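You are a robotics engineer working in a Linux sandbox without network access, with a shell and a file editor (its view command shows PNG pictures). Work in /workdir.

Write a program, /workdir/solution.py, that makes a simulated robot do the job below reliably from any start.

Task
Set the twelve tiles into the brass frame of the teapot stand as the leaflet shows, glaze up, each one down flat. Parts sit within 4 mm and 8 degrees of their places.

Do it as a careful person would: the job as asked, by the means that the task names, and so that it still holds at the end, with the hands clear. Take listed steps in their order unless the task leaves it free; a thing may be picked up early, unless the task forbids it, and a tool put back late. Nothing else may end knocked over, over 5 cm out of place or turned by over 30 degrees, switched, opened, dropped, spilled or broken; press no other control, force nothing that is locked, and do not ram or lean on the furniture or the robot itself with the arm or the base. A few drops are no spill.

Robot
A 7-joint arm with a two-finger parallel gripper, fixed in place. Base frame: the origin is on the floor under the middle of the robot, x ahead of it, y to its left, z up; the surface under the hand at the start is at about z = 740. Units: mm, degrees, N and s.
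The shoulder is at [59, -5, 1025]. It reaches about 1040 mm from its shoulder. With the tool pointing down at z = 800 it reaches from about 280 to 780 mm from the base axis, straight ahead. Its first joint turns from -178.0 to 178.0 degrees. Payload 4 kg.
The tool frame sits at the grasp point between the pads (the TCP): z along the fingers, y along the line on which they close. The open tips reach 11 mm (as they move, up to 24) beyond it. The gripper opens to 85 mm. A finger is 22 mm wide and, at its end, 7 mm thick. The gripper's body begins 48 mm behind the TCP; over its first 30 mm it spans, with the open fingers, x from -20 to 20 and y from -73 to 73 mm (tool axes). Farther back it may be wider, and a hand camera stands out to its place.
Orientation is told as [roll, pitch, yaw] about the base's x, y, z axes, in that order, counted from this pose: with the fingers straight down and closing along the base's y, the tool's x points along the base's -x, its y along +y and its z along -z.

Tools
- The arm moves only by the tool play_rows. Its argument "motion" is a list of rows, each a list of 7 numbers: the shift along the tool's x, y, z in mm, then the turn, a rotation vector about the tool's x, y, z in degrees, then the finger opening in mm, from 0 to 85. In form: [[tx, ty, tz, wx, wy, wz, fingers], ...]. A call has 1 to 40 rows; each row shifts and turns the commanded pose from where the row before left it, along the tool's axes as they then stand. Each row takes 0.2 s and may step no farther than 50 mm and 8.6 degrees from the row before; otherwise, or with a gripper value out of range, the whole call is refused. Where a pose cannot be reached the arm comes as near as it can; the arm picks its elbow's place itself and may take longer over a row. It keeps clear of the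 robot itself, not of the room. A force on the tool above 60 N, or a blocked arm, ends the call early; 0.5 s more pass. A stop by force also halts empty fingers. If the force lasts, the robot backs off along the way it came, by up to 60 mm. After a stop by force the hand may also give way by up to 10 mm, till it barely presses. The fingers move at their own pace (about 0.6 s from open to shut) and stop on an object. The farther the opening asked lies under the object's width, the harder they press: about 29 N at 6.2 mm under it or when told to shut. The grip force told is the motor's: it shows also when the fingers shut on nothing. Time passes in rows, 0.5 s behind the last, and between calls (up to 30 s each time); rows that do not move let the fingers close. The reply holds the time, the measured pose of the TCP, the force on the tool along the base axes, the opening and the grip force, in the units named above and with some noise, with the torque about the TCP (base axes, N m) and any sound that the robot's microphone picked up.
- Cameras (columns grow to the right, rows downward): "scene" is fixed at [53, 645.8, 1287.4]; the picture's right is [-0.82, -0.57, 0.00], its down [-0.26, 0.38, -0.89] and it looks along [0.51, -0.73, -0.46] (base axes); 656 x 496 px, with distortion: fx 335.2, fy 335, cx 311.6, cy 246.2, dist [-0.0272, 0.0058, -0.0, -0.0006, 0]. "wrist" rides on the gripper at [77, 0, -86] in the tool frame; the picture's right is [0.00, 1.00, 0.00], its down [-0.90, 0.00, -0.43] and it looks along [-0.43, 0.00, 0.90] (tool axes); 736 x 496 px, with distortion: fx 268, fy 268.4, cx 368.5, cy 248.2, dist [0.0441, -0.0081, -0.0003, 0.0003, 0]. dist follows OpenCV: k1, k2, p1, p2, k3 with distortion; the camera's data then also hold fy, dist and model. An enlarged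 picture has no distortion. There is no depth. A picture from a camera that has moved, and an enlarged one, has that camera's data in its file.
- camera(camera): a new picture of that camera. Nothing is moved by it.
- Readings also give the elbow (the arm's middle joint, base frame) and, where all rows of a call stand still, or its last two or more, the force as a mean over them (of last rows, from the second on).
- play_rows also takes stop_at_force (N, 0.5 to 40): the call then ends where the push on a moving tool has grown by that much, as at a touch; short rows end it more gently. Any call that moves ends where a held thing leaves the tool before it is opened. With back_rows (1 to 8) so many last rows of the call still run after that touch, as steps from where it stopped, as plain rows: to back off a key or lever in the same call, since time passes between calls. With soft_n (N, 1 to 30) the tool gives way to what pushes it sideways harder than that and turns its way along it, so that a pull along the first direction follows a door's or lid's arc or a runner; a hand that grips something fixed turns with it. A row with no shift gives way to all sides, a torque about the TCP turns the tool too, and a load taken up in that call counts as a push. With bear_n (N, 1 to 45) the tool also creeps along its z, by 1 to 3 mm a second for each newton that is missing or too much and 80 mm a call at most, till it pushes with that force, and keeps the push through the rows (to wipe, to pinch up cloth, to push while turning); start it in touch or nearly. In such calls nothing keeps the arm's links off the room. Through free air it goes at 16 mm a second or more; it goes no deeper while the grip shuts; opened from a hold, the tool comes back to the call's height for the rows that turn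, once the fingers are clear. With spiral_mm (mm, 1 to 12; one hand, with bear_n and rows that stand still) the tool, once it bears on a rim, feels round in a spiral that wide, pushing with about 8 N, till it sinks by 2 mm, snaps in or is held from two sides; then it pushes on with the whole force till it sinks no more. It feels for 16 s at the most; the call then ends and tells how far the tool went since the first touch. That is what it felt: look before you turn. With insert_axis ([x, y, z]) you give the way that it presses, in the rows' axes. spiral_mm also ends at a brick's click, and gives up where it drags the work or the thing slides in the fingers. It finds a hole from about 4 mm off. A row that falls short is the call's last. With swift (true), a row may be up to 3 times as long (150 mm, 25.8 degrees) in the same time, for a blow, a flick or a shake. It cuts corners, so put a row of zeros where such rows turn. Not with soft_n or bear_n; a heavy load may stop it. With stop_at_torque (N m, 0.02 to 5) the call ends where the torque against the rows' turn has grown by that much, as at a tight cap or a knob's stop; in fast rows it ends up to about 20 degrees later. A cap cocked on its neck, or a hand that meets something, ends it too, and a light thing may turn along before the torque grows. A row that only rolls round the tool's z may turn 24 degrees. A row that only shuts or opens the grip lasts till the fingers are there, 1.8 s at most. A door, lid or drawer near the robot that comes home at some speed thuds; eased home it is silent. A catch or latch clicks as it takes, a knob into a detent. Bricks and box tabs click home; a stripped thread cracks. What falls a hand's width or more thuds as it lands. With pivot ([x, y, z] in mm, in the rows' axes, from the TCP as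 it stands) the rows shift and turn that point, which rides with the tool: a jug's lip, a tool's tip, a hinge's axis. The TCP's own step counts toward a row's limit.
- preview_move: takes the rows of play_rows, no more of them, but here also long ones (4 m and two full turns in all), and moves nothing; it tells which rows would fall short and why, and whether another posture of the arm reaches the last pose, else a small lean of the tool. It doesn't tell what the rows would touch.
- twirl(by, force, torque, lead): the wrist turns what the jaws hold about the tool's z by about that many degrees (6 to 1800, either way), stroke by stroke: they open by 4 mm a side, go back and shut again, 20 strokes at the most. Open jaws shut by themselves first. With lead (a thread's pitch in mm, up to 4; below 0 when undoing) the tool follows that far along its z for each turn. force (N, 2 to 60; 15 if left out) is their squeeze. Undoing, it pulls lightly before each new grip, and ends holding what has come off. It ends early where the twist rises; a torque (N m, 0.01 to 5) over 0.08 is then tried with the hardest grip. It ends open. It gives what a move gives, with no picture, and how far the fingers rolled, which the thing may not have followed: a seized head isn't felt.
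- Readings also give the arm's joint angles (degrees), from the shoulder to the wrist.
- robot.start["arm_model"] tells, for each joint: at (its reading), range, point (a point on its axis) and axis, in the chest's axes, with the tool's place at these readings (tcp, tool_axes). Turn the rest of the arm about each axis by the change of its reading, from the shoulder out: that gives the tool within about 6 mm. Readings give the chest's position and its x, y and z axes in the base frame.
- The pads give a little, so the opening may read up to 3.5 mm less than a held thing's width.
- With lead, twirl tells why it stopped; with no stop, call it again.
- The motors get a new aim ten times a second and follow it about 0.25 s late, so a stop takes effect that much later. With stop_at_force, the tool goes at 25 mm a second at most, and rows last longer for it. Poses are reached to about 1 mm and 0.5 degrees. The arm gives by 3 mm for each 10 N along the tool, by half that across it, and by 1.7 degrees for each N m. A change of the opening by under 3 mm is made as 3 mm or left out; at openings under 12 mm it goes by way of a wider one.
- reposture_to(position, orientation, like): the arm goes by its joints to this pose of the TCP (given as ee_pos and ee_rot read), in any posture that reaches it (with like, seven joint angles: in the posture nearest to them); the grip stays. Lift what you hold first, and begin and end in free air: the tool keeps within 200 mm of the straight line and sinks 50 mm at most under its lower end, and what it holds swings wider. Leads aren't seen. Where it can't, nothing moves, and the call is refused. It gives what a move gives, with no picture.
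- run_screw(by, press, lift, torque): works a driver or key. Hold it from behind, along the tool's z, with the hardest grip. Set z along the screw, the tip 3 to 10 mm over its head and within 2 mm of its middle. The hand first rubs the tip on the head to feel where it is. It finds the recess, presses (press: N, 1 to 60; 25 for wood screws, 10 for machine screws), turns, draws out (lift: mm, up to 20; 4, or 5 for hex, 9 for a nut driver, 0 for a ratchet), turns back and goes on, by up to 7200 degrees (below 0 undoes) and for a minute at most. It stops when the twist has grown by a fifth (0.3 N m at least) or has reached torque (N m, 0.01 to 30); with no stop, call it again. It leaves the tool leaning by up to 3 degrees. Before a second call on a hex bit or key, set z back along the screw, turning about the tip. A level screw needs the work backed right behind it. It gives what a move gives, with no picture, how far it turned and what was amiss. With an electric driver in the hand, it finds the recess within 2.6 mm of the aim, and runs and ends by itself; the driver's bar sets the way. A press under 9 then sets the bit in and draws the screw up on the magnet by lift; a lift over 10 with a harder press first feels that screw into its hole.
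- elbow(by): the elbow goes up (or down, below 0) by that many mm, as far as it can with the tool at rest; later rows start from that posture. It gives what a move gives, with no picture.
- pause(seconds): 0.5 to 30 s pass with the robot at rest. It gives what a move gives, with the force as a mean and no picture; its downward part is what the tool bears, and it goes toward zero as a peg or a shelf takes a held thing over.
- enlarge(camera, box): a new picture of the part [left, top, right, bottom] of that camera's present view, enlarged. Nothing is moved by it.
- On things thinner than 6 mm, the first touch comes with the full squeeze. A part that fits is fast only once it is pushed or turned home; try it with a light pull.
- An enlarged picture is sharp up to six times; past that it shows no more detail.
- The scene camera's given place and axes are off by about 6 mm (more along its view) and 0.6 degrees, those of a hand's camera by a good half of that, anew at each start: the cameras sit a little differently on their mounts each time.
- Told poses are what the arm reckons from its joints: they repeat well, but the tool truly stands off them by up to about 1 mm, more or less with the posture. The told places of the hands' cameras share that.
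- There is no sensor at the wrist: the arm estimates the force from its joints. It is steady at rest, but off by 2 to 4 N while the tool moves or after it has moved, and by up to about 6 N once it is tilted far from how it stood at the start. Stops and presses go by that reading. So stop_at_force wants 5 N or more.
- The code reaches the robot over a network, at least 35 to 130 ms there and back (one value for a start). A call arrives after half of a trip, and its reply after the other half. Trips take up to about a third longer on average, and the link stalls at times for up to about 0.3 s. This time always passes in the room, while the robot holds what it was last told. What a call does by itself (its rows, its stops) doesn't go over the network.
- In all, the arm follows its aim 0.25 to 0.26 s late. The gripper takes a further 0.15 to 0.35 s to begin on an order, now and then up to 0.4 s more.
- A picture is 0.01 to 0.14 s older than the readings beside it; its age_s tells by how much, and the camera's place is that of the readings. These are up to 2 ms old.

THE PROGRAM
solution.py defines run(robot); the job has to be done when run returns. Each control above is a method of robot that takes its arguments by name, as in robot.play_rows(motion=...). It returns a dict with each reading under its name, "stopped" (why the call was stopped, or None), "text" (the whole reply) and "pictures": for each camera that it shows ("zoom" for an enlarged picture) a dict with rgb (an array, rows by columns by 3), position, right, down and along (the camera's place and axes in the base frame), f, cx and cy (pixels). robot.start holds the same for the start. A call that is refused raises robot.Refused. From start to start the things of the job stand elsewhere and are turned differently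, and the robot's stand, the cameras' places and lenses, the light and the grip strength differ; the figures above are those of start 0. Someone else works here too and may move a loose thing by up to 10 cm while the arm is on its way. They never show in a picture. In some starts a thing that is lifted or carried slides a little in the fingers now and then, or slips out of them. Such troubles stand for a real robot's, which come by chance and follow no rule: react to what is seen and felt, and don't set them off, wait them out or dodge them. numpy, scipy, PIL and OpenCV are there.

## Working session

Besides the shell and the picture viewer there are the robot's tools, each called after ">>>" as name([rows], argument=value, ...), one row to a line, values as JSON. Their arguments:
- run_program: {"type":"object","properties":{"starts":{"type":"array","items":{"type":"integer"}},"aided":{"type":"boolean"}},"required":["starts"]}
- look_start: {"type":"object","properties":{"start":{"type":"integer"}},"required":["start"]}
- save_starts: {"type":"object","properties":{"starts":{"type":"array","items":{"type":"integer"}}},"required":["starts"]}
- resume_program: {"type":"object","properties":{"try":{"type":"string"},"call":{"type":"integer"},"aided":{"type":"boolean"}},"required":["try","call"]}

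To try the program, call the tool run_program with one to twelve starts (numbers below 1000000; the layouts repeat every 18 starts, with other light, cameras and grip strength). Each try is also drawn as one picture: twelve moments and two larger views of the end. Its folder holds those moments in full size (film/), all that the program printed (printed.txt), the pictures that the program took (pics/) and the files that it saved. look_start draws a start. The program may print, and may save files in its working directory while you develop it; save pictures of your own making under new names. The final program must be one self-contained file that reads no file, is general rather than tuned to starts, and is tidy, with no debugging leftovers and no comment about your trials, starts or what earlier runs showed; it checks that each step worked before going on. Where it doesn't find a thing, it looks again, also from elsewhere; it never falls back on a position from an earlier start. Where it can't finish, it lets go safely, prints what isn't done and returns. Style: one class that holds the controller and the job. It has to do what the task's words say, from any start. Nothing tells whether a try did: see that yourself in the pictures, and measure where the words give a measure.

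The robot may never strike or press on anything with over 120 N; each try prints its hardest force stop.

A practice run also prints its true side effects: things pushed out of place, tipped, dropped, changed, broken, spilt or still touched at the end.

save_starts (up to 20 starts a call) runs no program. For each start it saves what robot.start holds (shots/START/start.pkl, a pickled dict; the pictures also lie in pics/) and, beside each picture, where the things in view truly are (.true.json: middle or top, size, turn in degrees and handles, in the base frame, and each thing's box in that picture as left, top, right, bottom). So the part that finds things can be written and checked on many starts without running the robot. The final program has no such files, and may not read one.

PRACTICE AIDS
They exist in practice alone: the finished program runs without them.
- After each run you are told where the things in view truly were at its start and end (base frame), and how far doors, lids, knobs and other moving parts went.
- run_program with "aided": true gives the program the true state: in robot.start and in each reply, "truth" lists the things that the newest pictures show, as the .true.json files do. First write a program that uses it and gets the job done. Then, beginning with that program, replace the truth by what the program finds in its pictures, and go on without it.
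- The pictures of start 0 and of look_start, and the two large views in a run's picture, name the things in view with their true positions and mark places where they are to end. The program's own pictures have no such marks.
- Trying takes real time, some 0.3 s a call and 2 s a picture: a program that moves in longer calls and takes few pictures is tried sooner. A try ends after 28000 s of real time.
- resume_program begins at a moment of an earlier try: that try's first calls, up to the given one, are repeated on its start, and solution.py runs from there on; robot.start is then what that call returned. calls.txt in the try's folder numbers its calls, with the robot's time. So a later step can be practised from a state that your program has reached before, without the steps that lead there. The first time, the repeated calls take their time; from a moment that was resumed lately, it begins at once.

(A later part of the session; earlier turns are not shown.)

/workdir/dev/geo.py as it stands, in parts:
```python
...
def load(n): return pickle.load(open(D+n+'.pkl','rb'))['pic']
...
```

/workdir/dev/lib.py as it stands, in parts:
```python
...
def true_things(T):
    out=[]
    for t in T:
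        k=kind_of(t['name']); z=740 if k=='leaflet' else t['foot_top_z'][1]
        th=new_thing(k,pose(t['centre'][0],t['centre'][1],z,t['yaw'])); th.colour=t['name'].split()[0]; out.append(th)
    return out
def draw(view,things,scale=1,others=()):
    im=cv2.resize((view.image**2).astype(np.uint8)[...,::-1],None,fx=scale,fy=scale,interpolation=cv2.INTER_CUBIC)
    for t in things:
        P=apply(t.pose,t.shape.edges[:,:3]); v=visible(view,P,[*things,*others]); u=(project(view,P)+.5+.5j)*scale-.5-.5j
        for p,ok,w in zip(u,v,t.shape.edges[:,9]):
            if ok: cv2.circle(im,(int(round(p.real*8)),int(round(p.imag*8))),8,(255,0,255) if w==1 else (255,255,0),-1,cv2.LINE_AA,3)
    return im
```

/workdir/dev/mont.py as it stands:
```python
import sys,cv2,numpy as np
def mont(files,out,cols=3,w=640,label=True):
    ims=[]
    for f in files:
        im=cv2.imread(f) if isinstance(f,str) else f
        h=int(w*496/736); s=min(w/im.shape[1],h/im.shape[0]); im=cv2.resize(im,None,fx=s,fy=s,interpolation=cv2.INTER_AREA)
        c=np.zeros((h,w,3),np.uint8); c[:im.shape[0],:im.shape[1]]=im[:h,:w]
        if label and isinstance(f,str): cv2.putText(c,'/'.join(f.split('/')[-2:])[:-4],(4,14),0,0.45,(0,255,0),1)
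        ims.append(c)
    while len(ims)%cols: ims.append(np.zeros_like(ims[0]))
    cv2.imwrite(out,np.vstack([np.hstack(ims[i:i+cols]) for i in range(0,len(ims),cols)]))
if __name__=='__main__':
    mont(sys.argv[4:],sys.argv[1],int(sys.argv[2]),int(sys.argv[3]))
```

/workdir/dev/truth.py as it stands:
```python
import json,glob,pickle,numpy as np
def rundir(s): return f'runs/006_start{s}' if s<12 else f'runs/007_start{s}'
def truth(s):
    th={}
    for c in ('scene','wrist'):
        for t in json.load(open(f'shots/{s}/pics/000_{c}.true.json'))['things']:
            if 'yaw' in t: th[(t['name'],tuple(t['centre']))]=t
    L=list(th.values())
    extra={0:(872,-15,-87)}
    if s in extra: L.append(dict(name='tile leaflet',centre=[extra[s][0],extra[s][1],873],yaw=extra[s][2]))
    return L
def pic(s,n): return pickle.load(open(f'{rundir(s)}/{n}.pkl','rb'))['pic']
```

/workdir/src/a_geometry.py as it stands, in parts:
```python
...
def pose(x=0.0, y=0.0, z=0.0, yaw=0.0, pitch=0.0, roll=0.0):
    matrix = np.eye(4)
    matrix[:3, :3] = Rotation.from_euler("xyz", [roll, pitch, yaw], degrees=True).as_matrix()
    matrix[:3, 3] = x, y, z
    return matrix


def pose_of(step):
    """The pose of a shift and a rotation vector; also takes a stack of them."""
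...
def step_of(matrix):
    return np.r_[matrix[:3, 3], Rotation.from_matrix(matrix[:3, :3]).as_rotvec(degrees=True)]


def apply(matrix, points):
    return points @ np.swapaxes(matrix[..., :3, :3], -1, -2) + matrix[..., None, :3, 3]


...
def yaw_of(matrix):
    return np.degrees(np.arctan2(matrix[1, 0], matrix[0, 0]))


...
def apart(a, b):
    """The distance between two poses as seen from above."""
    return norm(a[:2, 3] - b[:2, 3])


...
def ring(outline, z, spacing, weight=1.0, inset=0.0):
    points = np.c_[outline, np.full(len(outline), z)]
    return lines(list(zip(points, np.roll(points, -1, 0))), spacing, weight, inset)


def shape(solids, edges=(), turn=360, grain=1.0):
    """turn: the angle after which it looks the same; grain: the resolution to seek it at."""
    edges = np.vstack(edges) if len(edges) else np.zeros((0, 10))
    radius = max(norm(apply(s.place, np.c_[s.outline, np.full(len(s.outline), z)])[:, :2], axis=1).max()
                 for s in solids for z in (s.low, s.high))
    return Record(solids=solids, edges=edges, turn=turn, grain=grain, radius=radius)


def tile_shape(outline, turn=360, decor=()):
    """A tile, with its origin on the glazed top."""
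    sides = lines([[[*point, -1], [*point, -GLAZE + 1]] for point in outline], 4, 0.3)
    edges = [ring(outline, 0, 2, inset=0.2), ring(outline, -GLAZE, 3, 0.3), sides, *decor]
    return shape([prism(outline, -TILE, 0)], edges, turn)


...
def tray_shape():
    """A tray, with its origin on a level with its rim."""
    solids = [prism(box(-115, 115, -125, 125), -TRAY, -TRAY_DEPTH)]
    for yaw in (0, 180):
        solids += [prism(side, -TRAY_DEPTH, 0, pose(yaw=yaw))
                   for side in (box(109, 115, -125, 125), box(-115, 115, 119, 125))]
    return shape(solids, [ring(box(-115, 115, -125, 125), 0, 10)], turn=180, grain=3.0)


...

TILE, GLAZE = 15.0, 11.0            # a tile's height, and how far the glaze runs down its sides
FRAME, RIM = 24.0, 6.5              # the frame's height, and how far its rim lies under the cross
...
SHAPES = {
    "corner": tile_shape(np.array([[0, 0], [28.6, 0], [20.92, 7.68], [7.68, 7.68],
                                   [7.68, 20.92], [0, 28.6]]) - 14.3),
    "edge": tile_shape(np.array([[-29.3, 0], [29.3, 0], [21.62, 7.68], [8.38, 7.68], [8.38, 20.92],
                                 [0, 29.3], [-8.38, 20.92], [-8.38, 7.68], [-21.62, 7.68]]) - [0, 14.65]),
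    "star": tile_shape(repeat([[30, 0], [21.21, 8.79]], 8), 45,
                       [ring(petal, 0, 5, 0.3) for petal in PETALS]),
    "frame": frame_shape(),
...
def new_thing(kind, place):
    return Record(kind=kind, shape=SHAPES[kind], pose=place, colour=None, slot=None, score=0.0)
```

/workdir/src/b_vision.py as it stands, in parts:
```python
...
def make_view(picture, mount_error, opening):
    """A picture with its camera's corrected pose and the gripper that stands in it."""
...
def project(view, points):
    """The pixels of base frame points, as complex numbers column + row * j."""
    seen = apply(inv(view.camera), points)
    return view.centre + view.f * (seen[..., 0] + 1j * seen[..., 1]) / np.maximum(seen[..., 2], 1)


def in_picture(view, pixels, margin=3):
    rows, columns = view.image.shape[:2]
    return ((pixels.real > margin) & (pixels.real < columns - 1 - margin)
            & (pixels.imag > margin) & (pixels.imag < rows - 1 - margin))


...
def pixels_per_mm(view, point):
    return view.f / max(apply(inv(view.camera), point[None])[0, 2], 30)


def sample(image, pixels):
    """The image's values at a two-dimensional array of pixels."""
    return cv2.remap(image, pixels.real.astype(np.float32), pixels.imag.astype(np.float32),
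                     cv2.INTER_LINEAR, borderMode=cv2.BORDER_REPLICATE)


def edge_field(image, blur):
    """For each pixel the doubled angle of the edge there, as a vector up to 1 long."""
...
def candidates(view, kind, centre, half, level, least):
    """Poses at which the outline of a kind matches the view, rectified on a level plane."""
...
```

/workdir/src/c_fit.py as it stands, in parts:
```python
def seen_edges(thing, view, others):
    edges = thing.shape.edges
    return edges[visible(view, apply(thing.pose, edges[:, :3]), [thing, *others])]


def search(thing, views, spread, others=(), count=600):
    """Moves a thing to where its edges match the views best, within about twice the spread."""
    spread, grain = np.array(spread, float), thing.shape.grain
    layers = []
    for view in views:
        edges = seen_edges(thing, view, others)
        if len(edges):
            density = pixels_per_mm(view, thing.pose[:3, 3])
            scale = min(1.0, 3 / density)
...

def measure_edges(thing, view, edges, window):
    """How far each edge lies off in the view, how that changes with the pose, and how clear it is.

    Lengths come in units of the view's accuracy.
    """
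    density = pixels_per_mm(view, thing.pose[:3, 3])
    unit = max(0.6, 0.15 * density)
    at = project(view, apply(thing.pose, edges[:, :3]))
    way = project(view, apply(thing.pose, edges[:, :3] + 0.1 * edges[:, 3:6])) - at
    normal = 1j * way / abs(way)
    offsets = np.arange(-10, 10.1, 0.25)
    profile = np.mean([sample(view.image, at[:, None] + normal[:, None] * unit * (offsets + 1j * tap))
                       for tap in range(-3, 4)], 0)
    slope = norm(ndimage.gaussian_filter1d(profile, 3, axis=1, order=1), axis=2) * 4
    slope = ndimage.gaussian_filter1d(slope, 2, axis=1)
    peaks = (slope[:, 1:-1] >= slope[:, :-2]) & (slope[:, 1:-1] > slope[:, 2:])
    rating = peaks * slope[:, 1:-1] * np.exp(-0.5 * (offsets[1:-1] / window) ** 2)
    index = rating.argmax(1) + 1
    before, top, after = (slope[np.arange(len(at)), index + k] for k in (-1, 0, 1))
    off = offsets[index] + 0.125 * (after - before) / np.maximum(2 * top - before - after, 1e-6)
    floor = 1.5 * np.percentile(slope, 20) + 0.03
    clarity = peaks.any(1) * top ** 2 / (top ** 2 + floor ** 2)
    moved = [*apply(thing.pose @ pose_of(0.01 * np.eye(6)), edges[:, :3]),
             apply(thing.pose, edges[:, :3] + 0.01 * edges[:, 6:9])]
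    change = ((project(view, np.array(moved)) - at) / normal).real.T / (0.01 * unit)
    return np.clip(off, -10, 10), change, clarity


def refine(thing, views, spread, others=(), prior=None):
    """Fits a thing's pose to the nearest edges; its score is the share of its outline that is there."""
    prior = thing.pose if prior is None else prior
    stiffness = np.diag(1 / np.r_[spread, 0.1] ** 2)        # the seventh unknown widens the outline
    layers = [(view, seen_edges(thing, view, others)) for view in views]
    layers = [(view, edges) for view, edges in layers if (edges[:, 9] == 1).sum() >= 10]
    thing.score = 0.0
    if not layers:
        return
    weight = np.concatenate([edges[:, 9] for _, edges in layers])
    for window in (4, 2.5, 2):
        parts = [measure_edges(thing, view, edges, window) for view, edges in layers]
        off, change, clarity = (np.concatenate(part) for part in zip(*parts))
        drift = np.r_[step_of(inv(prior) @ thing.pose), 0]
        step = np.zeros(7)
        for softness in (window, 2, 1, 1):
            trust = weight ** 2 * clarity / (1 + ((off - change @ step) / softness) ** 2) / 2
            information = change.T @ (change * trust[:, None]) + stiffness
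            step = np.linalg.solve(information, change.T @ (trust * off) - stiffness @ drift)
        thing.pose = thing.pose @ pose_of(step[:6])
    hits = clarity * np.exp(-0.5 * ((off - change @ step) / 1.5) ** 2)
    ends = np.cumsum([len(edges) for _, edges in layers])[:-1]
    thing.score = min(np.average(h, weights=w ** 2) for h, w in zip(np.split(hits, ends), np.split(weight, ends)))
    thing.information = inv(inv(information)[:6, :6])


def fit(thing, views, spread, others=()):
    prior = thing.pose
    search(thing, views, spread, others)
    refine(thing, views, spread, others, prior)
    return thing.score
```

View /workdir/my/m1.png

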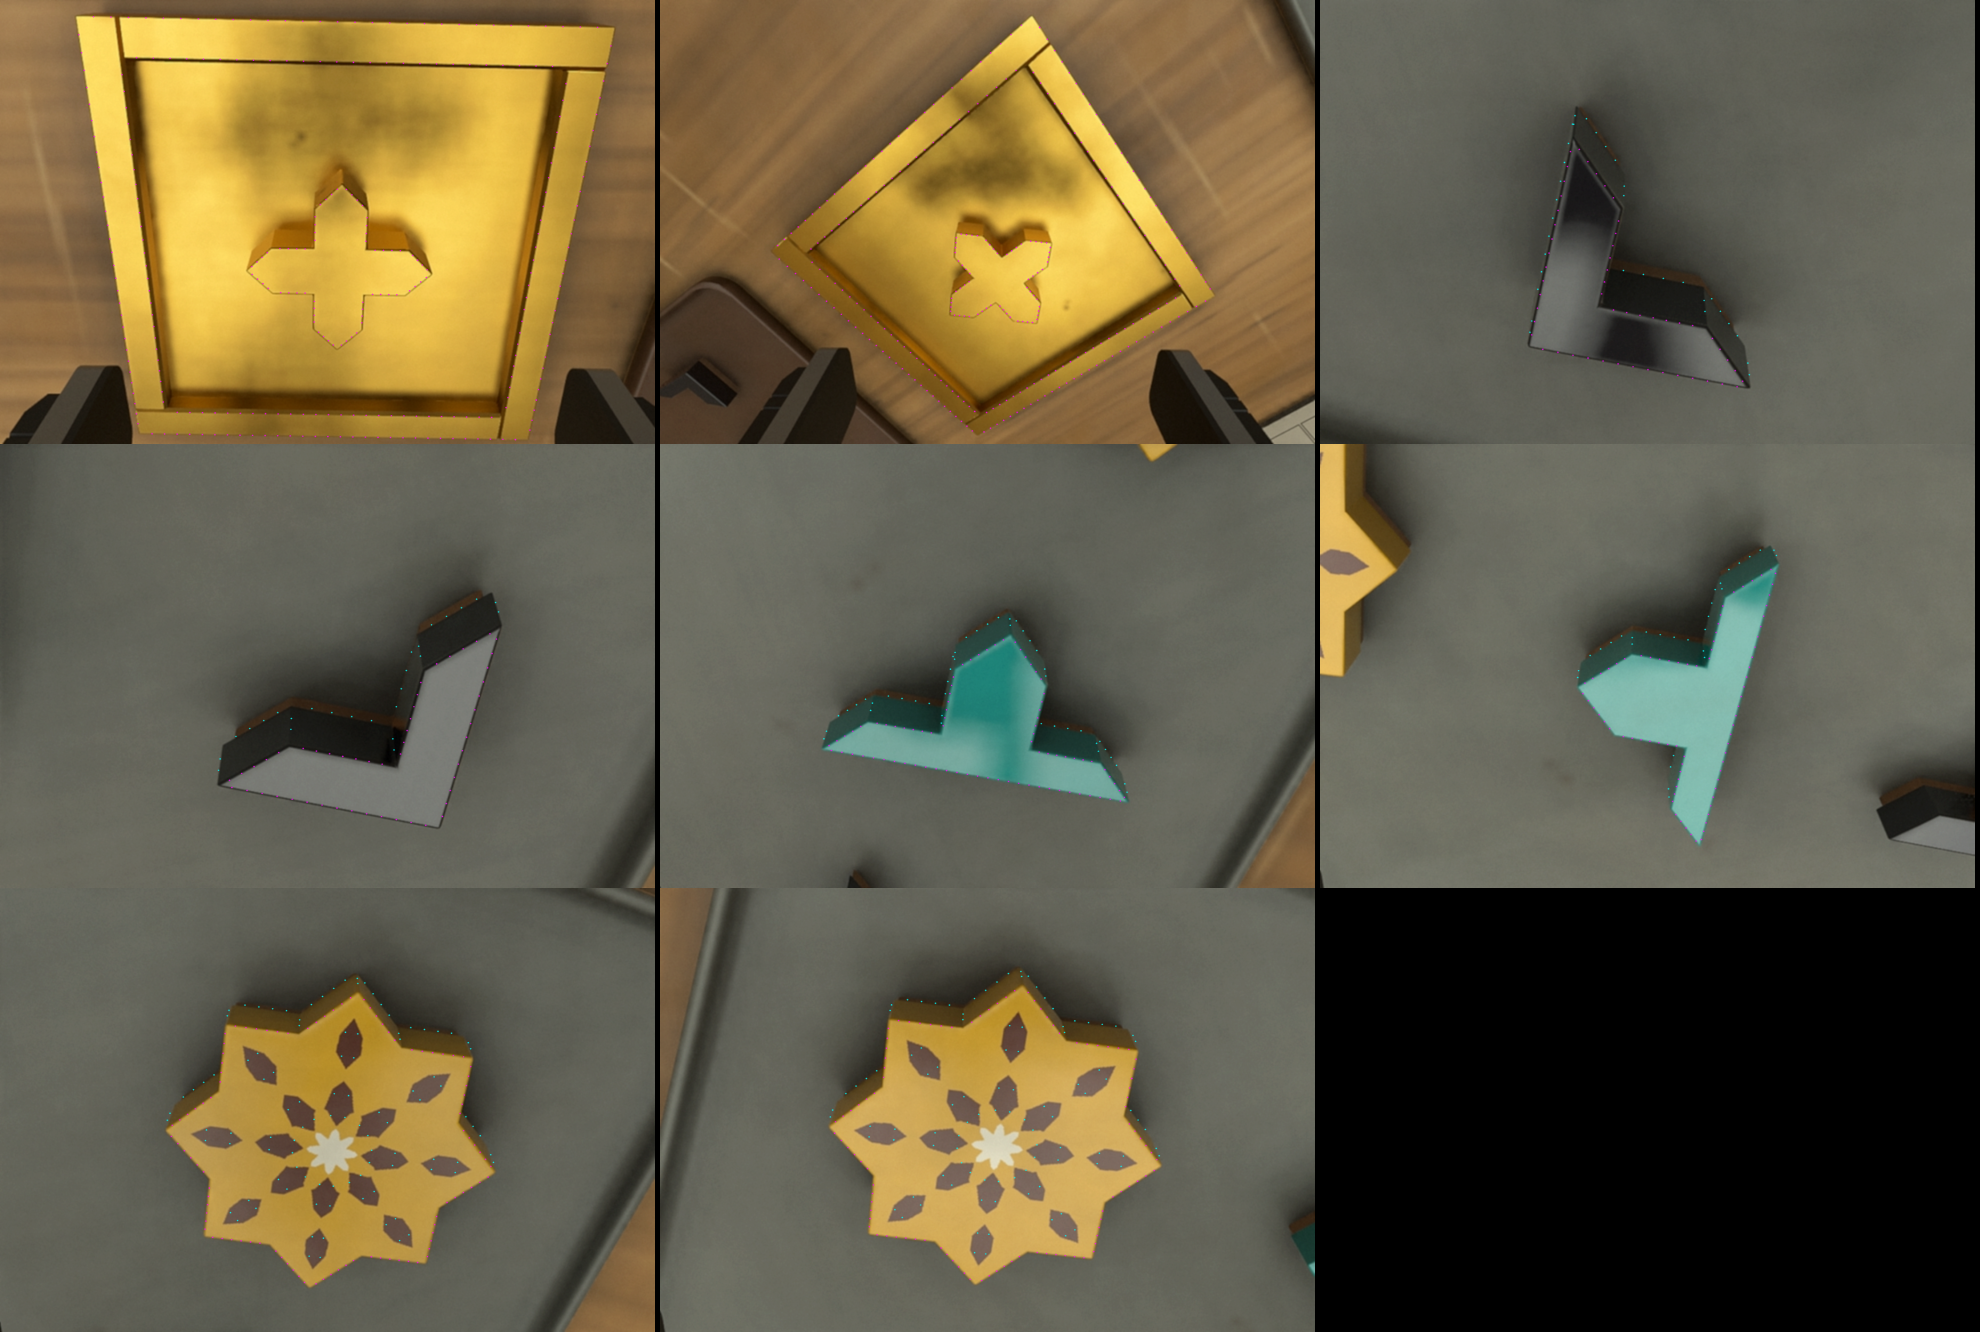

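```bash
cd /workdir; cat >> src/c_fit.py <<'EOF'

def solve_mount(cameras, sightings, height):
    """The camera's mount error, from poses of the level frame as seen through told cameras.

    Also returns the frame's pose and the largest distance by which a sighting disagrees.
    """
    def misfits(unknown):
        frame = inv(pose(*unknown[6:8], height, unknown[8]))
        return np.array([step_of(frame @ camera @ pose_of(unknown[:6]) @ inv(camera) @ seen)
                         for camera, seen in zip(cameras, sightings)])

    def residuals(unknown):
        return np.r_[(misfits(unknown) / [0.2, 0.2, 0.2, 0.1, 0.1, 0.1]).ravel(), unknown[:6] / [4, 4, 4, 0.5, 0.5, 0.5]]

    best = optimize.least_squares(residuals, np.r_[np.zeros(6), sightings[0][:2, 3], yaw_of(sightings[0])]).x
    return pose_of(best[:6]), pose(*best[6:8], height, best[8]), norm(misfits(best)[:, :3], axis=1).max()

EOF
cat > dev/t3.py <<'EOF'
from lib import *
D='runs/004_start0/'
L=lambda n: pickle.load(open(f'{D}{n}.pkl','rb'))['pic']
P0=dict(frame=pose(583.15,-26.25,764,-90.9),corner=pose(526.3,187.8,759,-82),edge=pose(590.2,191.4,759,-81.1),star=pose(669.1,189.9,759,-77.7))
cams=[];S=[]
for i in range(10):
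    v=make_view(L(f'frame{i}'),np.eye(4),85); th=new_thing('frame',P0['frame']); fit(th,[v],[4,4,4,.7,.7,1]); cams.append(v.camera); S.append(th.pose); print(th.score,step_of(inv(P0['frame'])@th.pose),v.camera[:3,3],v.camera[:3,2])
for sub in (range(10),[0,1,2,5],[0,3,6],[1,2,5,9]):
    he,F,w=solve_mount([cams[i] for i in sub],[S[i] for i in sub],764); print(step_of(he),step_of(F),w)
he,F,w=solve_mount(cams,S,764)
for k,n in (('frame',10),('corner',5),('edge',5),('star',5)):
    V=[make_view(L(f'{k}{i}'),he,85) for i in range(n)]
    th=new_thing(k,P0[k]); fit(th,V,[2,2,2,2,2,3]); print(k,th.score,step_of(inv(P0[k])@th.pose))
    for v in V:
        t=new_thing(k,th.pose); refine(t,[v],[3,3,5,3,3,3]); t2=new_thing(k,th.pose); refine(t2,[v],[3,3,.01,.01,.01,3])
        e=seen_edges(th,v,[]); off,ch,cl=measure_edges(t2,v,e,3); o=''
        tt=new_thing(k,t2.pose)
        rr=np.abs(e[:,:2]).max(1) if k=='frame' else norm(e[:,:2],axis=1)
        out=np.cross(e[:,3:6],[0,0,1]); J=(ch[:,:3]*out).sum(1)
        G=dict(cross=e[:,2]==0,outer=rr>70,inner=(rr>60)&(rr<70)) if k=='frame' else dict(top=e[:,9]==1,bot=e[:,2]==-GLAZE,petal=(e[:,2]==0)&(e[:,9]<1))
        for g,m in G.items():
            if m.sum(): o+=f' {g} {np.median(off[m]/J[m]):.2f}'
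            if g=='bot' and m.sum(): o+=f' dz {np.median(off[m]/ch[m,2]):.2f}'
        print('  ',step_of(inv(th.pose)@t.pose),step_of(inv(th.pose)@t2.pose)[[0,1,5]],o)
EOF
python3 dev/t3.py | sed 's/  */ /g'
```

```text
0.9795252046243578 [ 2.63 -3.07 1.92 -0.31 0.08 -0.33] [582.1 -26.7 952.8] [ 0. -0. -1.]
0.9532109794467343 [ 2.91 -1.29 2.95 -0.3 -0.04 -0.32] [670.8 -26.4 935.7] [-0.43 0. -0.9 ]
0.9381205112221761 [ 2.1 2.24 3.1 -0.06 -0.35 -0.35] [612.2 54.1 935.4] [-0.14 -0.4 -0.91]
0.9539494088576193 [-1.42 2.79 3.17 0.12 -0.16 -0.3 ] [517.8 29.3 934.7] [ 0.33 -0.28 -0.9 ]
0.9218720965983217 [-2.04 1.43 3.27 0.2 -0.02 -0.28] [484.9 57.5 907.4] [ 0.5 -0.42 -0.76]
0.9737453652229268 [-0.05 -3.01 2.74 -0.14 0.17 -0.35] [ 612.5 -107.1 933.7] [-0.15 0.4 -0.9 ]
0.9627321462643148 [-2.78 -0.99 3.12 0.08 0.19 -0.38] [518. -81. 935.3] [ 0.33 0.27 -0.9 ]
0.9760976742505912 [-2.59 -2.9 2.62 -0.03 0.22 -0.36] [ 583. -75.4 1010.4] [ 0. 0.18 -0.98]
0.9717185076290303 [ 2.46 -2.77 2.68 -0.32 0. -0.34] [ 663.8 -25.9 1044.8] [-0.26 0.01 -0.96]
0.9707148974829247 [ 2.63 -4.41 0.39 -0.41 0.22 -0.26] [515.6 -26.6 942.4] [ 0.33 -0. -0.94]
[-3.08 -1.69 2.1 0.27 0.1 -0.3 ] [582.83 -26.18 764. -0. -0. -90.92] 1.2274384146208426
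[-2.91 -1.49 2.06 0.29 0.04 -0.2 ] [583.01 -26.28 764. -0. -0. -91.04] 0.5739603238342698
[-2.9 -1.92 2.12 0.23 0.05 -0.14] [582.87 -26.21 764. -0. -0. -91.1 ] 0.31596462628814503
[-3.09 -1.59 2.04 0.32 0.1 -0.31] [582.93 -26.27 764. -0. -0. -90.92] 1.2578391652122072
frame 0.497732630647992 [-0.12 -0.22 -0.28 0.02 -0.12 -0.03]
 [-0.04 -0.3 0.11 -0.07 0.1 -0. ] [-0.07 -0.32 0. ] cross -0.01 outer 0.06 inner 0.01
 [ 0.29 0.33 0.19 -0.05 0.13 0.02] [0.23 0.25 0.04] cross 0.08 outer 0.06 inner 0.06
 [-0.04 0.37 0.35 -0.02 0.03 -0. ] [0.07 0.33 0.01] cross 0.05 outer 0.16 inner 0.12
 [-0.07 0.19 0.43 -0.13 0.09 0.04] [-0.02 0.27 0.05] cross -0.03 outer 0.18 inner 0.03
 [-0.2 -0.51 0.24 -0.11 0.17 0.04] [-0.17 -0.42 0.03] cross 0.02 outer 0.02 inner -0.00
 [ 0.45 0.25 -0.02 -0.03 0.05 -0.01] [ 0.44 0.24 -0.01] cross 0.03 outer 0.04 inner -0.06
 [ 0.37 -0.04 0.39 -0.11 0.1 -0.04] [ 0.25 0.03 -0.06] cross 0.00 outer 0.20 inner 0.07
 [-0.07 -0. 0.3 -0.09 0.07 -0.02] [-0.13 -0.04 -0.02] cross 0.01 outer 0.13 inner 0.03
 [-0.01 -0.15 0.11 -0.07 0.11 -0. ] [-0.05 -0.2 0.01] cross 0.03 outer 0.07 inner -0.03
 [-0.06 -0.66 -0.48 -0.5 0.15 0.01] [-0.1 -1.28 -0.03] cross -0.01 outer -0.27 inner -0.17
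corner 0.625911691146201 [ 0.37 -0.57 0.17 -0.17 -0.95 0.16]
 [ 0.17 -0.64 0.62 -1.12 -1.58 -0.2 ] [ 0.17 -0.68 -0.26] top -0.07 bot -0.40 dz 10.39
 [ 0.31 -0.39 -1.05 -1.27 -1.29 0.42] [ 0.29 0.05 -0.02] top -0.09 bot -0.18 dz 0.76
 [-0.63 0.07 1.3 -1.4 -1.24 -0.82] [-0.19 0.28 -0.11] top -0.07 bot -0.10 dz 0.99
 [-0.09 -0.15 -0.41 0.17 1.21 -0.26] [ 0.01 -0.04 0.05] top -0.07 bot -0.29 dz 0.69
 [ 0.41 -0.38 1.27 -0.65 1.7 0.23] [-0.31 0.05 -0.25] top -0.06 bot -0.15 dz 0.62
edge 0.3440329808811351 [ 0.11 -0.01 0.01 0.12 -0.29 0. ]
 [ 0.18 -0.87 0.51 -0.06 -0.68 0.06] [ 0.2 -0.9 0.04] top 0.04 bot 0.01 dz -0.19
 [0.08 0.15 0.12 0.04 0.02 0.12] [0.09 0.09 0.13] top 0.01 bot -0.13 dz 0.41
 [-0.08 0.24 -0.26 -0.55 -0.03 -0.03] [-0.2 0.23 0.02] top 0.07 bot -0.22 dz 13.38
 [ 0.21 -0.23 0.61 0.18 0.41 0.02] [-0.1 -0.31 0.07] top 0.02 bot -0.13 dz 0.41
 [ 0.03 -0. 0.05 0.22 0.72 0.12] [-0.01 0.02 -0.06] top 0.03 bot -0.13 dz 0.53
star 0.21885806531596955 [ 0.02 0.03 -0.21 -0.04 -0.01 -0.03]
 [ 0.19 -0.92 2.23 -0.34 -0.3 0.01] [ 0.25 -0.97 0.01] top 0.30 petal 0.48
 [-0.07 0.83 1.51 0.07 -0.15 0.04] [0.06 0.07 0. ] top 0.26 bot 0.00 dz -0.01 petal 0.46
 [-0.92 -0.11 1.85 0.06 0.09 0.02] [-0.03 0.07 0. ] top 0.28 bot 0.11 dz -0.87 petal 0.51
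 [ 0.84 0.06 1.73 -0.04 -0.11 0.03] [-0. -0.11 0.02] top 0.29 bot 0.12 dz -0.50 petal 0.52
 [ 0.47 -0.65 1.69 -0.15 -0.06 -0. ] [-0.07 -0.01 -0.02] top 0.28 bot -0.01 dz 0.03 petal 0.49
```

```bash
cd /workdir; python3 - <<'EOF'
s=open('src/a_geometry.py').read()
s=s.replace('def tile_shape(outline, turn=360, decor=()):','def tile_shape(outline, bevel, turn=360, decor=()):').replace('ring(outline, 0, 2, inset=0.2)','ring(outline, 0, 2, inset=bevel)')
s=s.replace('[0, 28.6]]) - 14.3),','[0, 28.6]]) - 14.3, 0.26),').replace('- [0, 14.65]),','- [0, 14.65], 0.17),').replace('[21.21, 8.79]], 8), 45,','[21.21, 8.79]], 8), -0.08, 45,').replace('ring(petal, 0, 5, 0.3)','ring(petal, 0, 5, 0.3, -0.5)').replace('TILE, GLAZE = 15.0, 11.0','TILE, GLAZE = 15.0, 10.5')
open('src/a_geometry.py','w').write(s)
s=open('src/c_fit.py').read()
a=s.index('def search('); b=s.index('def measure_edges')
s=s[:a]+'''def edge_match(view, field, scale, places, edges):
    """For each of the poses, how well the edges agree with a field of the scaled picture."""
    at = project(view, apply(places, edges[:, :3]))
    way = project(view, apply(places, edges[:, :3] + edges[:, 3:6])) - at + 1e-9
    found = sample(field, (at + 0.5 + 0.5j) * scale - 0.5 - 0.5j)
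    match = -((found[..., 0] - 1j * found[..., 1]) * (way / abs(way)) ** 2).real
    return (match * in_picture(view, at)) @ edges[:, 9] / edges[:, 9].sum()


def search(thing, view, spread, others=(), count=600):
    """Moves a thing to where its edges match the view best, within about twice the spread."""
    edges = seen_edges(thing, view, others)
    if len(edges) == 0:
        return
    edges = edges[::len(edges) // 150 + 1]
    density = pixels_per_mm(view, thing.pose[:3, 3])
    scale = min(1.0, 3 / density)
    field = edge_field(cv2.resize(view.image, None, fx=scale, fy=scale, interpolation=cv2.INTER_AREA), 0.7)
    chance = np.random.default_rng(0)
    mean, covariance = np.zeros(6), np.diag(spread ** 2)
    for blur in np.geomspace(max(0.4, 0.35 * spread[0]), 0.3 * thing.shape.grain, 7):
        width = max(0.5, blur * density * scale)
        steps = chance.multivariate_normal(mean, covariance, count)
        match = edge_match(view, cv2.GaussianBlur(field, (0, 0), width), scale, thing.pose @ pose_of(steps), edges)
        merit = match * max(1, width / 1.5) - 0.004 * ((steps / spread) ** 2).sum(1)
        best = steps[np.argsort(-merit)[:count // 20]]
        mean, covariance = best.mean(0), 1.3 * np.cov(best.T) + np.diag((0.02 * spread) ** 2)
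    thing.pose = thing.pose @ pose_of(mean)


'''+s[b:]
a=s.index('def refine('); b=s.index('def solve_mount')
s=s[:a]+'''def fit(thing, view, doubt, others=()):
    """Fits a thing's pose to the view and returns its score, the share of its edges that is there.

    doubt: how far the pose may be off sideways, in height, in tilt and in yaw.
    """
    prior, spread = thing.pose, np.array(doubt, float)[[0, 0, 1, 2, 2, 3]]
    search(thing, view, spread, others)
    edges = seen_edges(thing, view, others)
    thing.score = 0.0
    if (edges[:, 9] == 1).sum() < 0.15 * (thing.shape.edges[:, 9] == 1).sum():
        return thing.score
    weight = edges[:, 9] ** 2
    stiffness = np.diag(1 / np.r_[spread, 0.1] ** 2)        # the seventh unknown widens the outline
    for window in (4, 2.5, 2):
        off, change, clarity = measure_edges(thing, view, edges, window)
        drift = np.r_[step_of(inv(prior) @ thing.pose), 0]
        step = np.zeros(7)
        for softness in (window, 2, 1, 1):
            pull = change.T * weight * clarity / (1 + ((off - change @ step) / softness) ** 2)
            step = np.linalg.solve(pull @ change + stiffness, pull @ off - stiffness @ drift)
        thing.pose = thing.pose @ pose_of(step[:6])
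    thing.score = np.average(clarity * np.exp(-0.5 * ((off - change @ step) / 1.5) ** 2), weights=weight)
    return thing.score


'''+s[b:]
open('src/c_fit.py','w').write(s)
EOF
cat > dev/t4.py <<'EOF'
# leaflet / frame / tray fits from the truth, to check the models
from lib import *
ims=[]
for s,n in ((2,'back'),(5,'back'),(0,'wide0'),(17,'wide0'),(10,'back'),(16,'back')):
    T=true_things(truth(s)); v=make_view(pic(s,n),np.eye(4),85); out=[]
    for t in T:
        if t.kind in('leaflet','tray','frame'):
            P=t.pose; sc=fit(t,v,[6,3,.5,1.5]); print(s,t.kind,round(sc,2),step_of(inv(P)@t.pose)); out.append(t)
    ims.append(draw(v,out,2))
mont(ims,'my/m1.png',2,980)
EOF
python3 dev/t4.py | sed 's/  */ /g'
```

```text
2 frame 0.94 [ 1.26 0.59 -1.63 -0.12 -0.05 -0.26]
2 leaflet 0.86 [ 2.85 -0.79 1.17 0.1 0.14 -0.36]
5 frame 0.92 [-1.49 2.14 4. 0.21 -0.18 0.59]
5 leaflet 0.87 [-1.82 0.54 7.36 0.38 -0.09 -0.29]
5 tray 0.95 [-3.9 3.24 1.48 0.34 -0.5 0.23]
0 frame 0.94 [ 1.7 -4.25 3.18 -0.06 -0.13 -0.21]
0 tray 0.95 [ 7. -3.73 -5.54 -0.37 -0.35 -0.76]
0 leaflet 0.97 [ 3.98 -5.2 6.31 -0.07 0.01 -0.23]
17 frame 0.93 [-5.34 -1.73 0.3 -0.07 0.19 -0.2 ]
17 tray 0.93 [-2.74 -0.35 -9.52 -0.41 -0.94 0.46]
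17 leaflet 0.97 [-4.71 -1.35 3.58 -0.02 0.4 0.36]
17 tray 0.94 [-6.36 -1.05 -6.5 -0.51 1.15 -0.33]
10 frame 0.95 [ 2.79 -1.12 1.41 -0. 0.02 0.64]
10 leaflet 0.88 [ 2.27 -1.42 4.12 0.16 -0.09 -0.09]
10 tray 0.95 [ 4.45 -3.54 -3.59 0.58 0.41 0.07]
10 tray 0.94 [ 0.37 1.84 -0.52 0.2 -0.28 0.62]
16 frame 0.91 [-1.32 -2.92 8.44 -0.09 -0.2 -0.44]
16 leaflet 0.81 [-5.94 2.27 4.23 -0.23 0.45 0.4 ]
16 tray 0.96 [-4.94 -0.55 1.05 -0.06 0.07 -0.01]
```

View /workdir/my/m1.png

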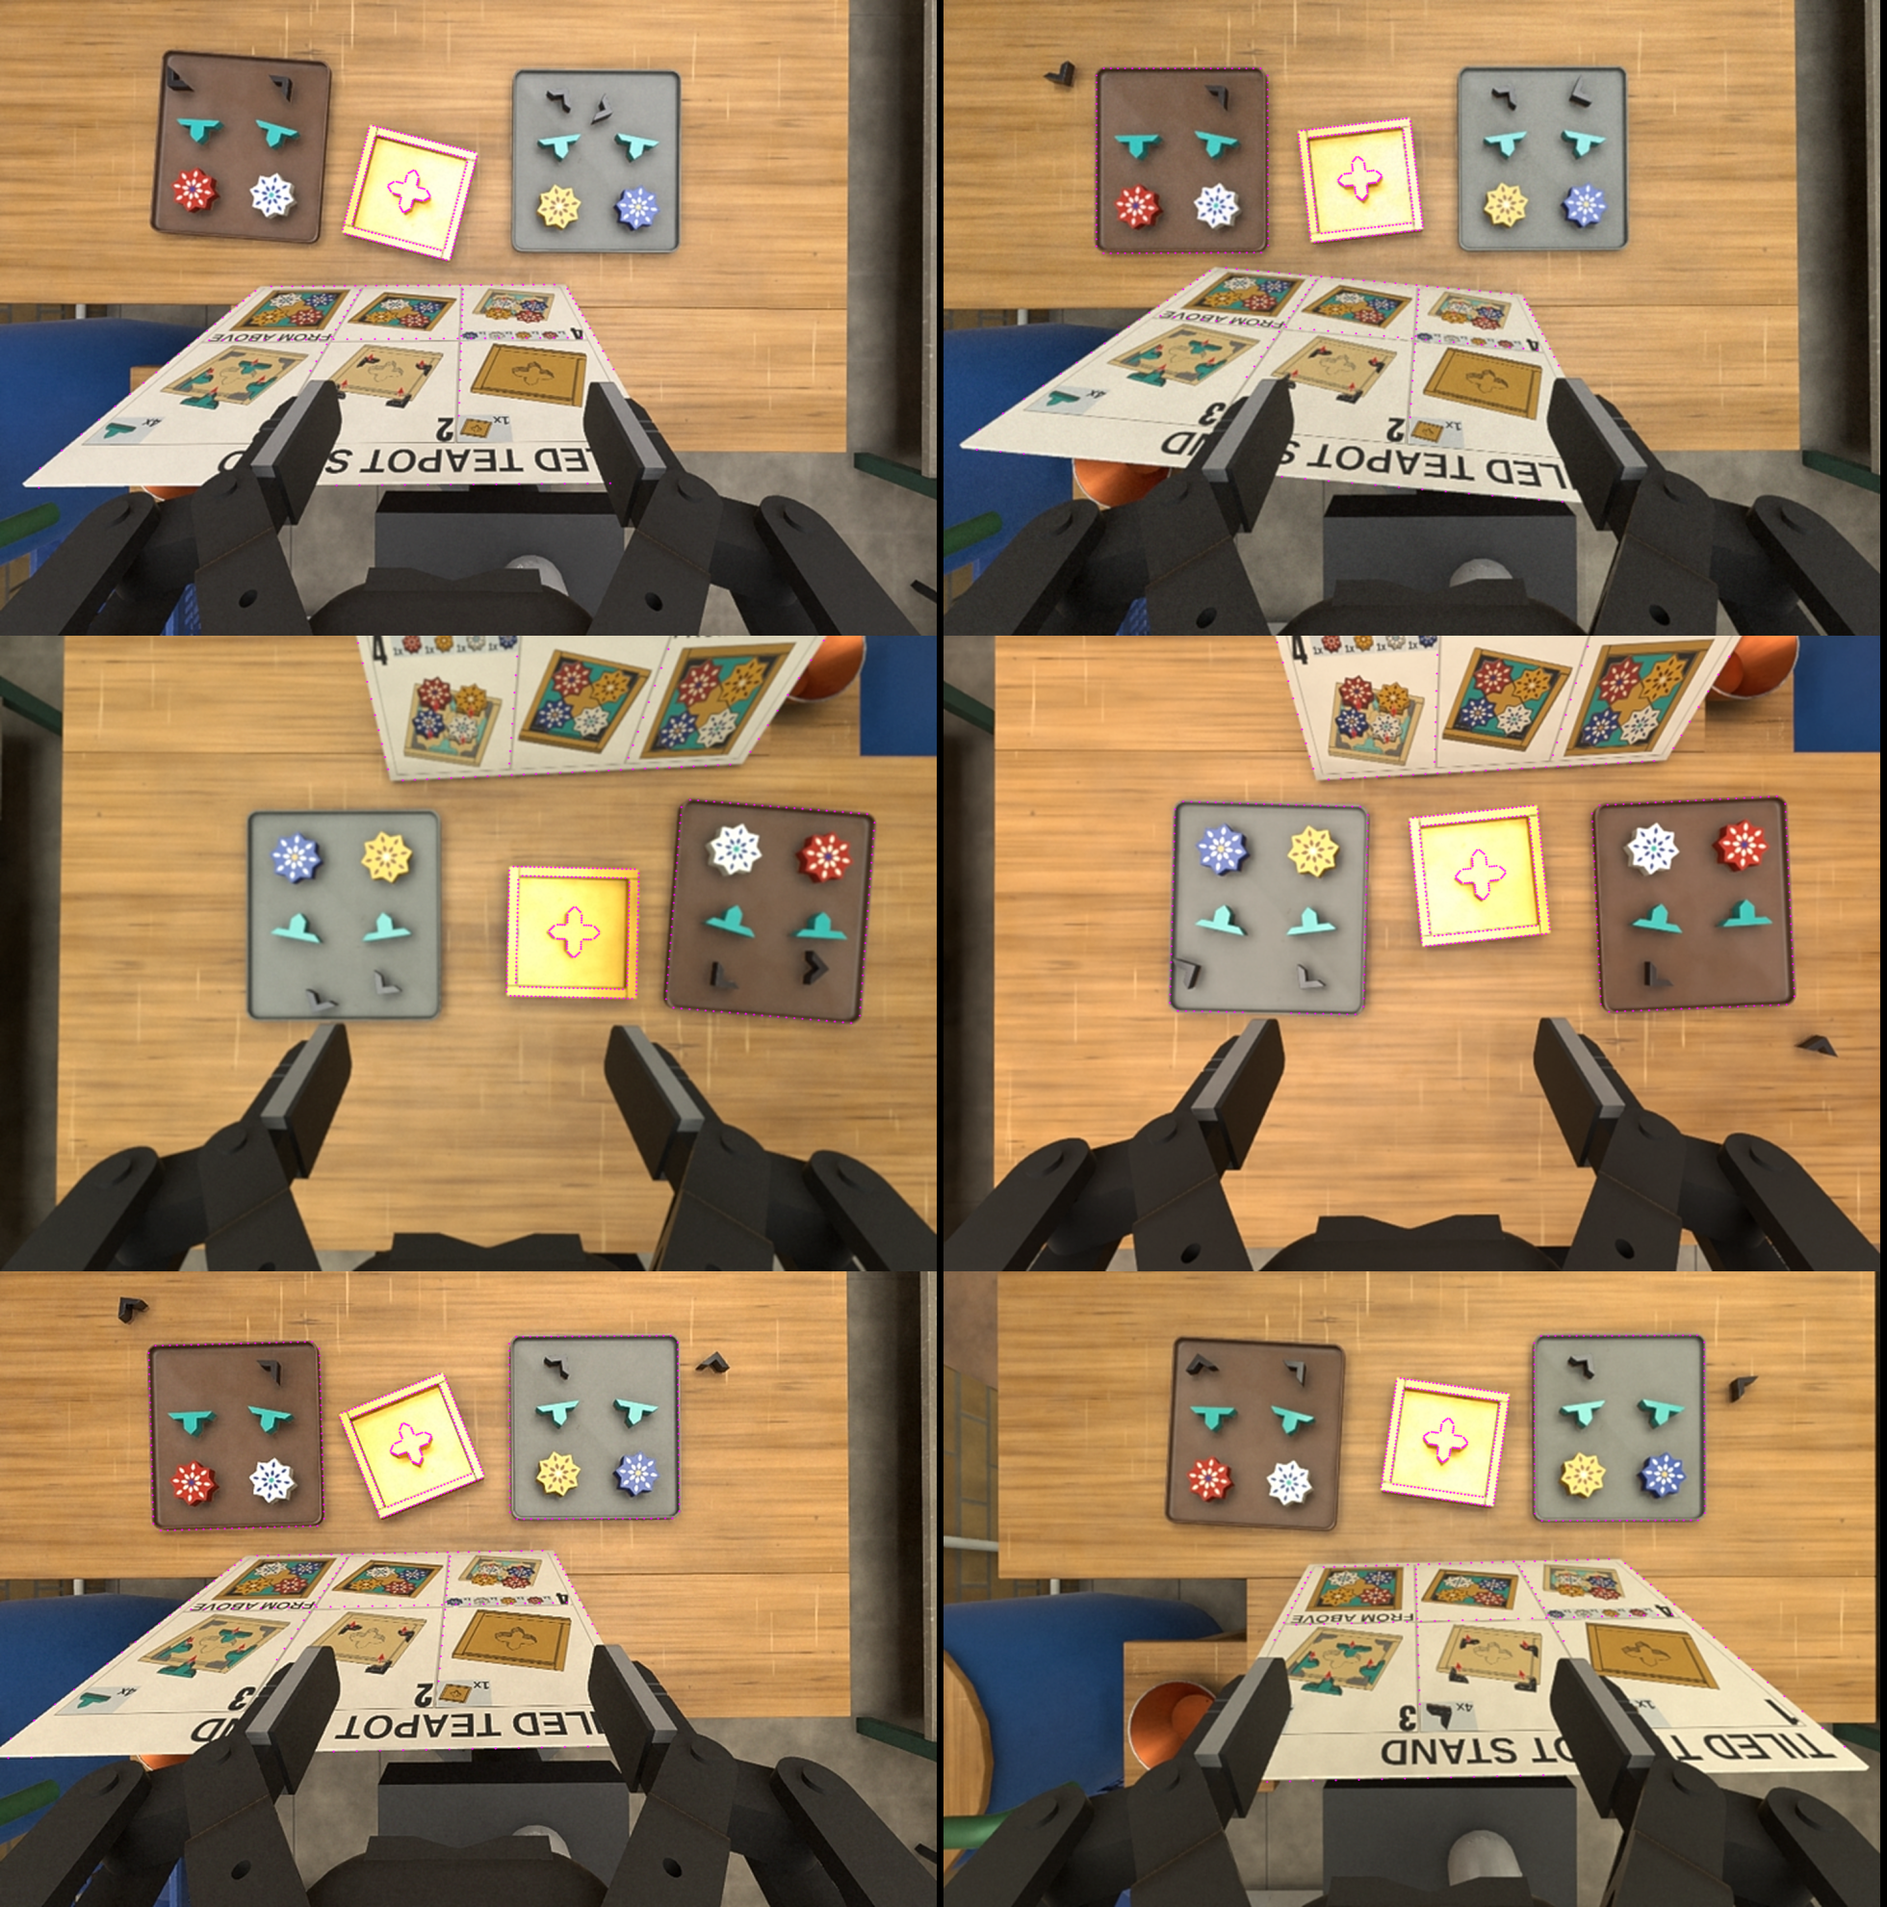

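```bash
cd /workdir; sed -i 's/ring(box(-115, 115, -125, 125), 0, 10)/ring(box(-115, 115, -125, 125), 0, 10, inset=1.7)/' src/a_geometry.py
cat > src/d_find.py <<'EOF'

def find_leaflet(view, frame):
    """The leaflet, sought all round the frame, which it roughly faces; or None."""
    chance = np.random.default_rng(0)
    bearing, distance, turn = chance.uniform([-180, 190, -45], [180, 480, 45], (60000, 3)).T
    steps = np.zeros((len(bearing), 6))
    steps[:, 0], steps[:, 1] = distance * np.cos(np.radians(bearing)), distance * np.sin(np.radians(bearing))
    steps[:, 5] = bearing + turn - 90
    places = pose(*frame.pose[:3, 3] - [0, 0, FRAME]) @ pose_of(steps)
    field, edges = edge_field(view.image, 3.0), SHAPES["leaflet"].edges[::3]
    match = np.concatenate([edge_match(view, field, 1, part, edges) for part in np.split(places, 12)])
    tried = []
    for place in places[np.argsort(-match)[:200]]:
        if len(tried) < 10 and all(apart(place, other.pose) > 25 for other in tried):
            tried.append(new_thing("leaflet", place))
    for leaflet in tried:
        fit(leaflet, view, (14, 3, 0.4, 4))
        fit(leaflet, view, (4, 3, 0.4, 1))
    best = max(tried, key=lambda leaflet: leaflet.score)
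    return best if best.score > 0.0 else None

EOF
cat > dev/t5.py <<'EOF'
from lib import *
for s in range(18):
    T=true_things(truth(s)); L=[t for t in T if t.kind=='leaflet']; F=[t for t in T if t.kind=='frame'][0]; o=f'{s}'
    for n in ('back','wide0'):
        v=make_view(pic(s,n),np.eye(4),85); t=time.time()
        l=find_leaflet(v,F); o+=f' | {l.score:.2f} n{len(seen_edges(l,v,[]))} {step_of(inv(L[0].pose)@l.pose if L else l.pose)[[0,1,2,5]].round()} {time.time()-t:.1f}s'
        C=candidates(v,'frame',(620,90),(380,600),759,.3); o+=' F'+' '.join(f'{c:.2f}'+('*' if apart(P,F.pose)<12 else '') for c,P in C[:2])
        C=candidates(v,'tray',(620,90),(380,600),751,.3); o+=' T'+' '.join(f'{c:.2f}' for c,P in C[:3])
    print(o)
EOF
python3 dev/t5.py | sed 's/  */ /g'
```

```text
0 | 0.64 n46 [117. -4. 2. -0.] 3.3s F0.62* 0.49 T0.68 0.62 0.47 | 0.97 n61 [ 4. -5. 7. -0.] 2.9s F0.61* 0.46* T0.75 0.72 0.51
1 | 0.87 n135 [ 2. -3. 2. -0.] 3.6s F0.62* 0.61* T0.77 0.75 0.52 | 0.89 n77 [ 2. -3. 3. -1.] 2.8s F0.67* 0.54* T0.83 0.75 0.58
2 | 0.86 n133 [ 3. -1. 1. -0.] 3.7s F0.61* T0.73 0.73 0.48 | 0.91 n65 [ 4. -0. 2. -0.] 3.0s F0.64* 0.38* T0.78 0.74 0.56
3 | 0.88 n137 [-3. -2. 7. 0.] 3.2s F0.65* 0.62* T0.73 0.73 0.49 | 0.93 n74 [-2. -2. 7. 0.] 3.1s F0.68* 0.55* T0.84 0.77 0.59
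4 | 0.84 n135 [ 5. -0. 7. -0.] 2.8s F0.63* 0.57* T0.80 0.72 0.54 | 0.92 n71 [ 3. 0. 10. 0.] 2.8s F0.66* 0.40* T0.81 0.77 0.45
5 | 0.87 n135 [-2. 1. 7. -0.] 3.4s F0.59* 0.51 T0.72 0.65 0.43 | 0.90 n57 [-140. 0. 10. -0.] 2.8s F0.61* 0.41 T0.77 0.74 0.50
6 | 0.87 n134 [ 2. 0. 5. -0.] 3.2s F0.62* 0.55* T0.72 0.69 0.51 | 0.91 n70 [ 2. -0. 6. -0.] 2.8s F0.66* 0.51* T0.76 0.71 0.42
7 | 0.88 n139 [-2. -3. 6. -0.] 3.4s F0.62* 0.56* T0.76 0.76 0.53 | 0.89 n77 [-2. -3. 8. -0.] 2.7s F0.65* 0.50* T0.80 0.74 0.56
8 | 0.96 n42 [880. -1. 750. -86.] 2.8s F0.54* 0.49* T0.64 0.56 0.42 | 0.96 n57 [879. -1. 750. -86.] 2.6s F0.56* 0.33 T0.69 0.54 0.40
9 | 0.88 n132 [-1. -1. 4. -0.] 3.1s F0.66* 0.60* T0.78 0.74 0.55 | 0.90 n68 [-1. -1. 6. -0.] 2.4s F0.69* 0.45* T0.79 0.76 0.50
10 | 0.88 n135 [ 2. -1. 4. -0.] 2.7s F0.63* 0.58* T0.71 0.71 0.50 | 0.92 n74 [ 1. -1. 8. 0.] 2.6s F0.67* 0.49* T0.76 0.75 0.57
11 | 0.88 n127 [-5. -2. 1. 0.] 2.8s F0.60* 0.53* T0.70 0.68 0.42 | 0.89 n73 [-5. -1. 0. 0.] 2.4s F0.64* 0.44* T0.72 0.67 0.43
12 | 0.85 n134 [ 2. -2. 1. -1.] 2.5s F0.62* 0.53* T0.75 0.71 0.45 | 0.90 n70 [-0. -1. 8. -0.] 2.6s F0.69* 0.48* T0.75 0.75 0.41
13 | 0.86 n130 [ 1. -1. 3. -0.] 2.8s F0.59* 0.55* T0.68 0.66 0.46 | 0.92 n73 [ 1. -1. 3. -0.] 3.3s F0.65* 0.49* T0.74 0.70 0.56
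14 | 0.87 n136 [382. 74. 745. 88.] 3.3s F0.64* 0.56* T0.77 0.76 0.41 | 0.89 n71 [381. 75. 745. 88.] 3.1s F0.72* 0.52* T0.80 0.72 0.40
15 | 0.86 n137 [-2. 0. 6. -0.] 3.7s F0.64* 0.53* T0.75 0.72 0.41 | 0.92 n67 [-2. 0. 6. -0.] 3.3s F0.70* 0.49* T0.78 0.78 0.43
16 | 0.81 n129 [-6. 2. 4. 0.] 3.5s F0.60* 0.56* T0.78 0.72 0.52 | 0.82 n62 [-7. 7. 4. 1.] 2.2s F0.66* 0.42* T0.78 0.74 0.43
17 | 0.98 n46 [-5. -2. 3. 0.] 2.1s F0.59* 0.55 T0.75 0.67 0.43 | 0.97 n60 [-5. -1. 4. 0.] 3.1s F0.62* 0.47 T0.78 0.71 0.42
```

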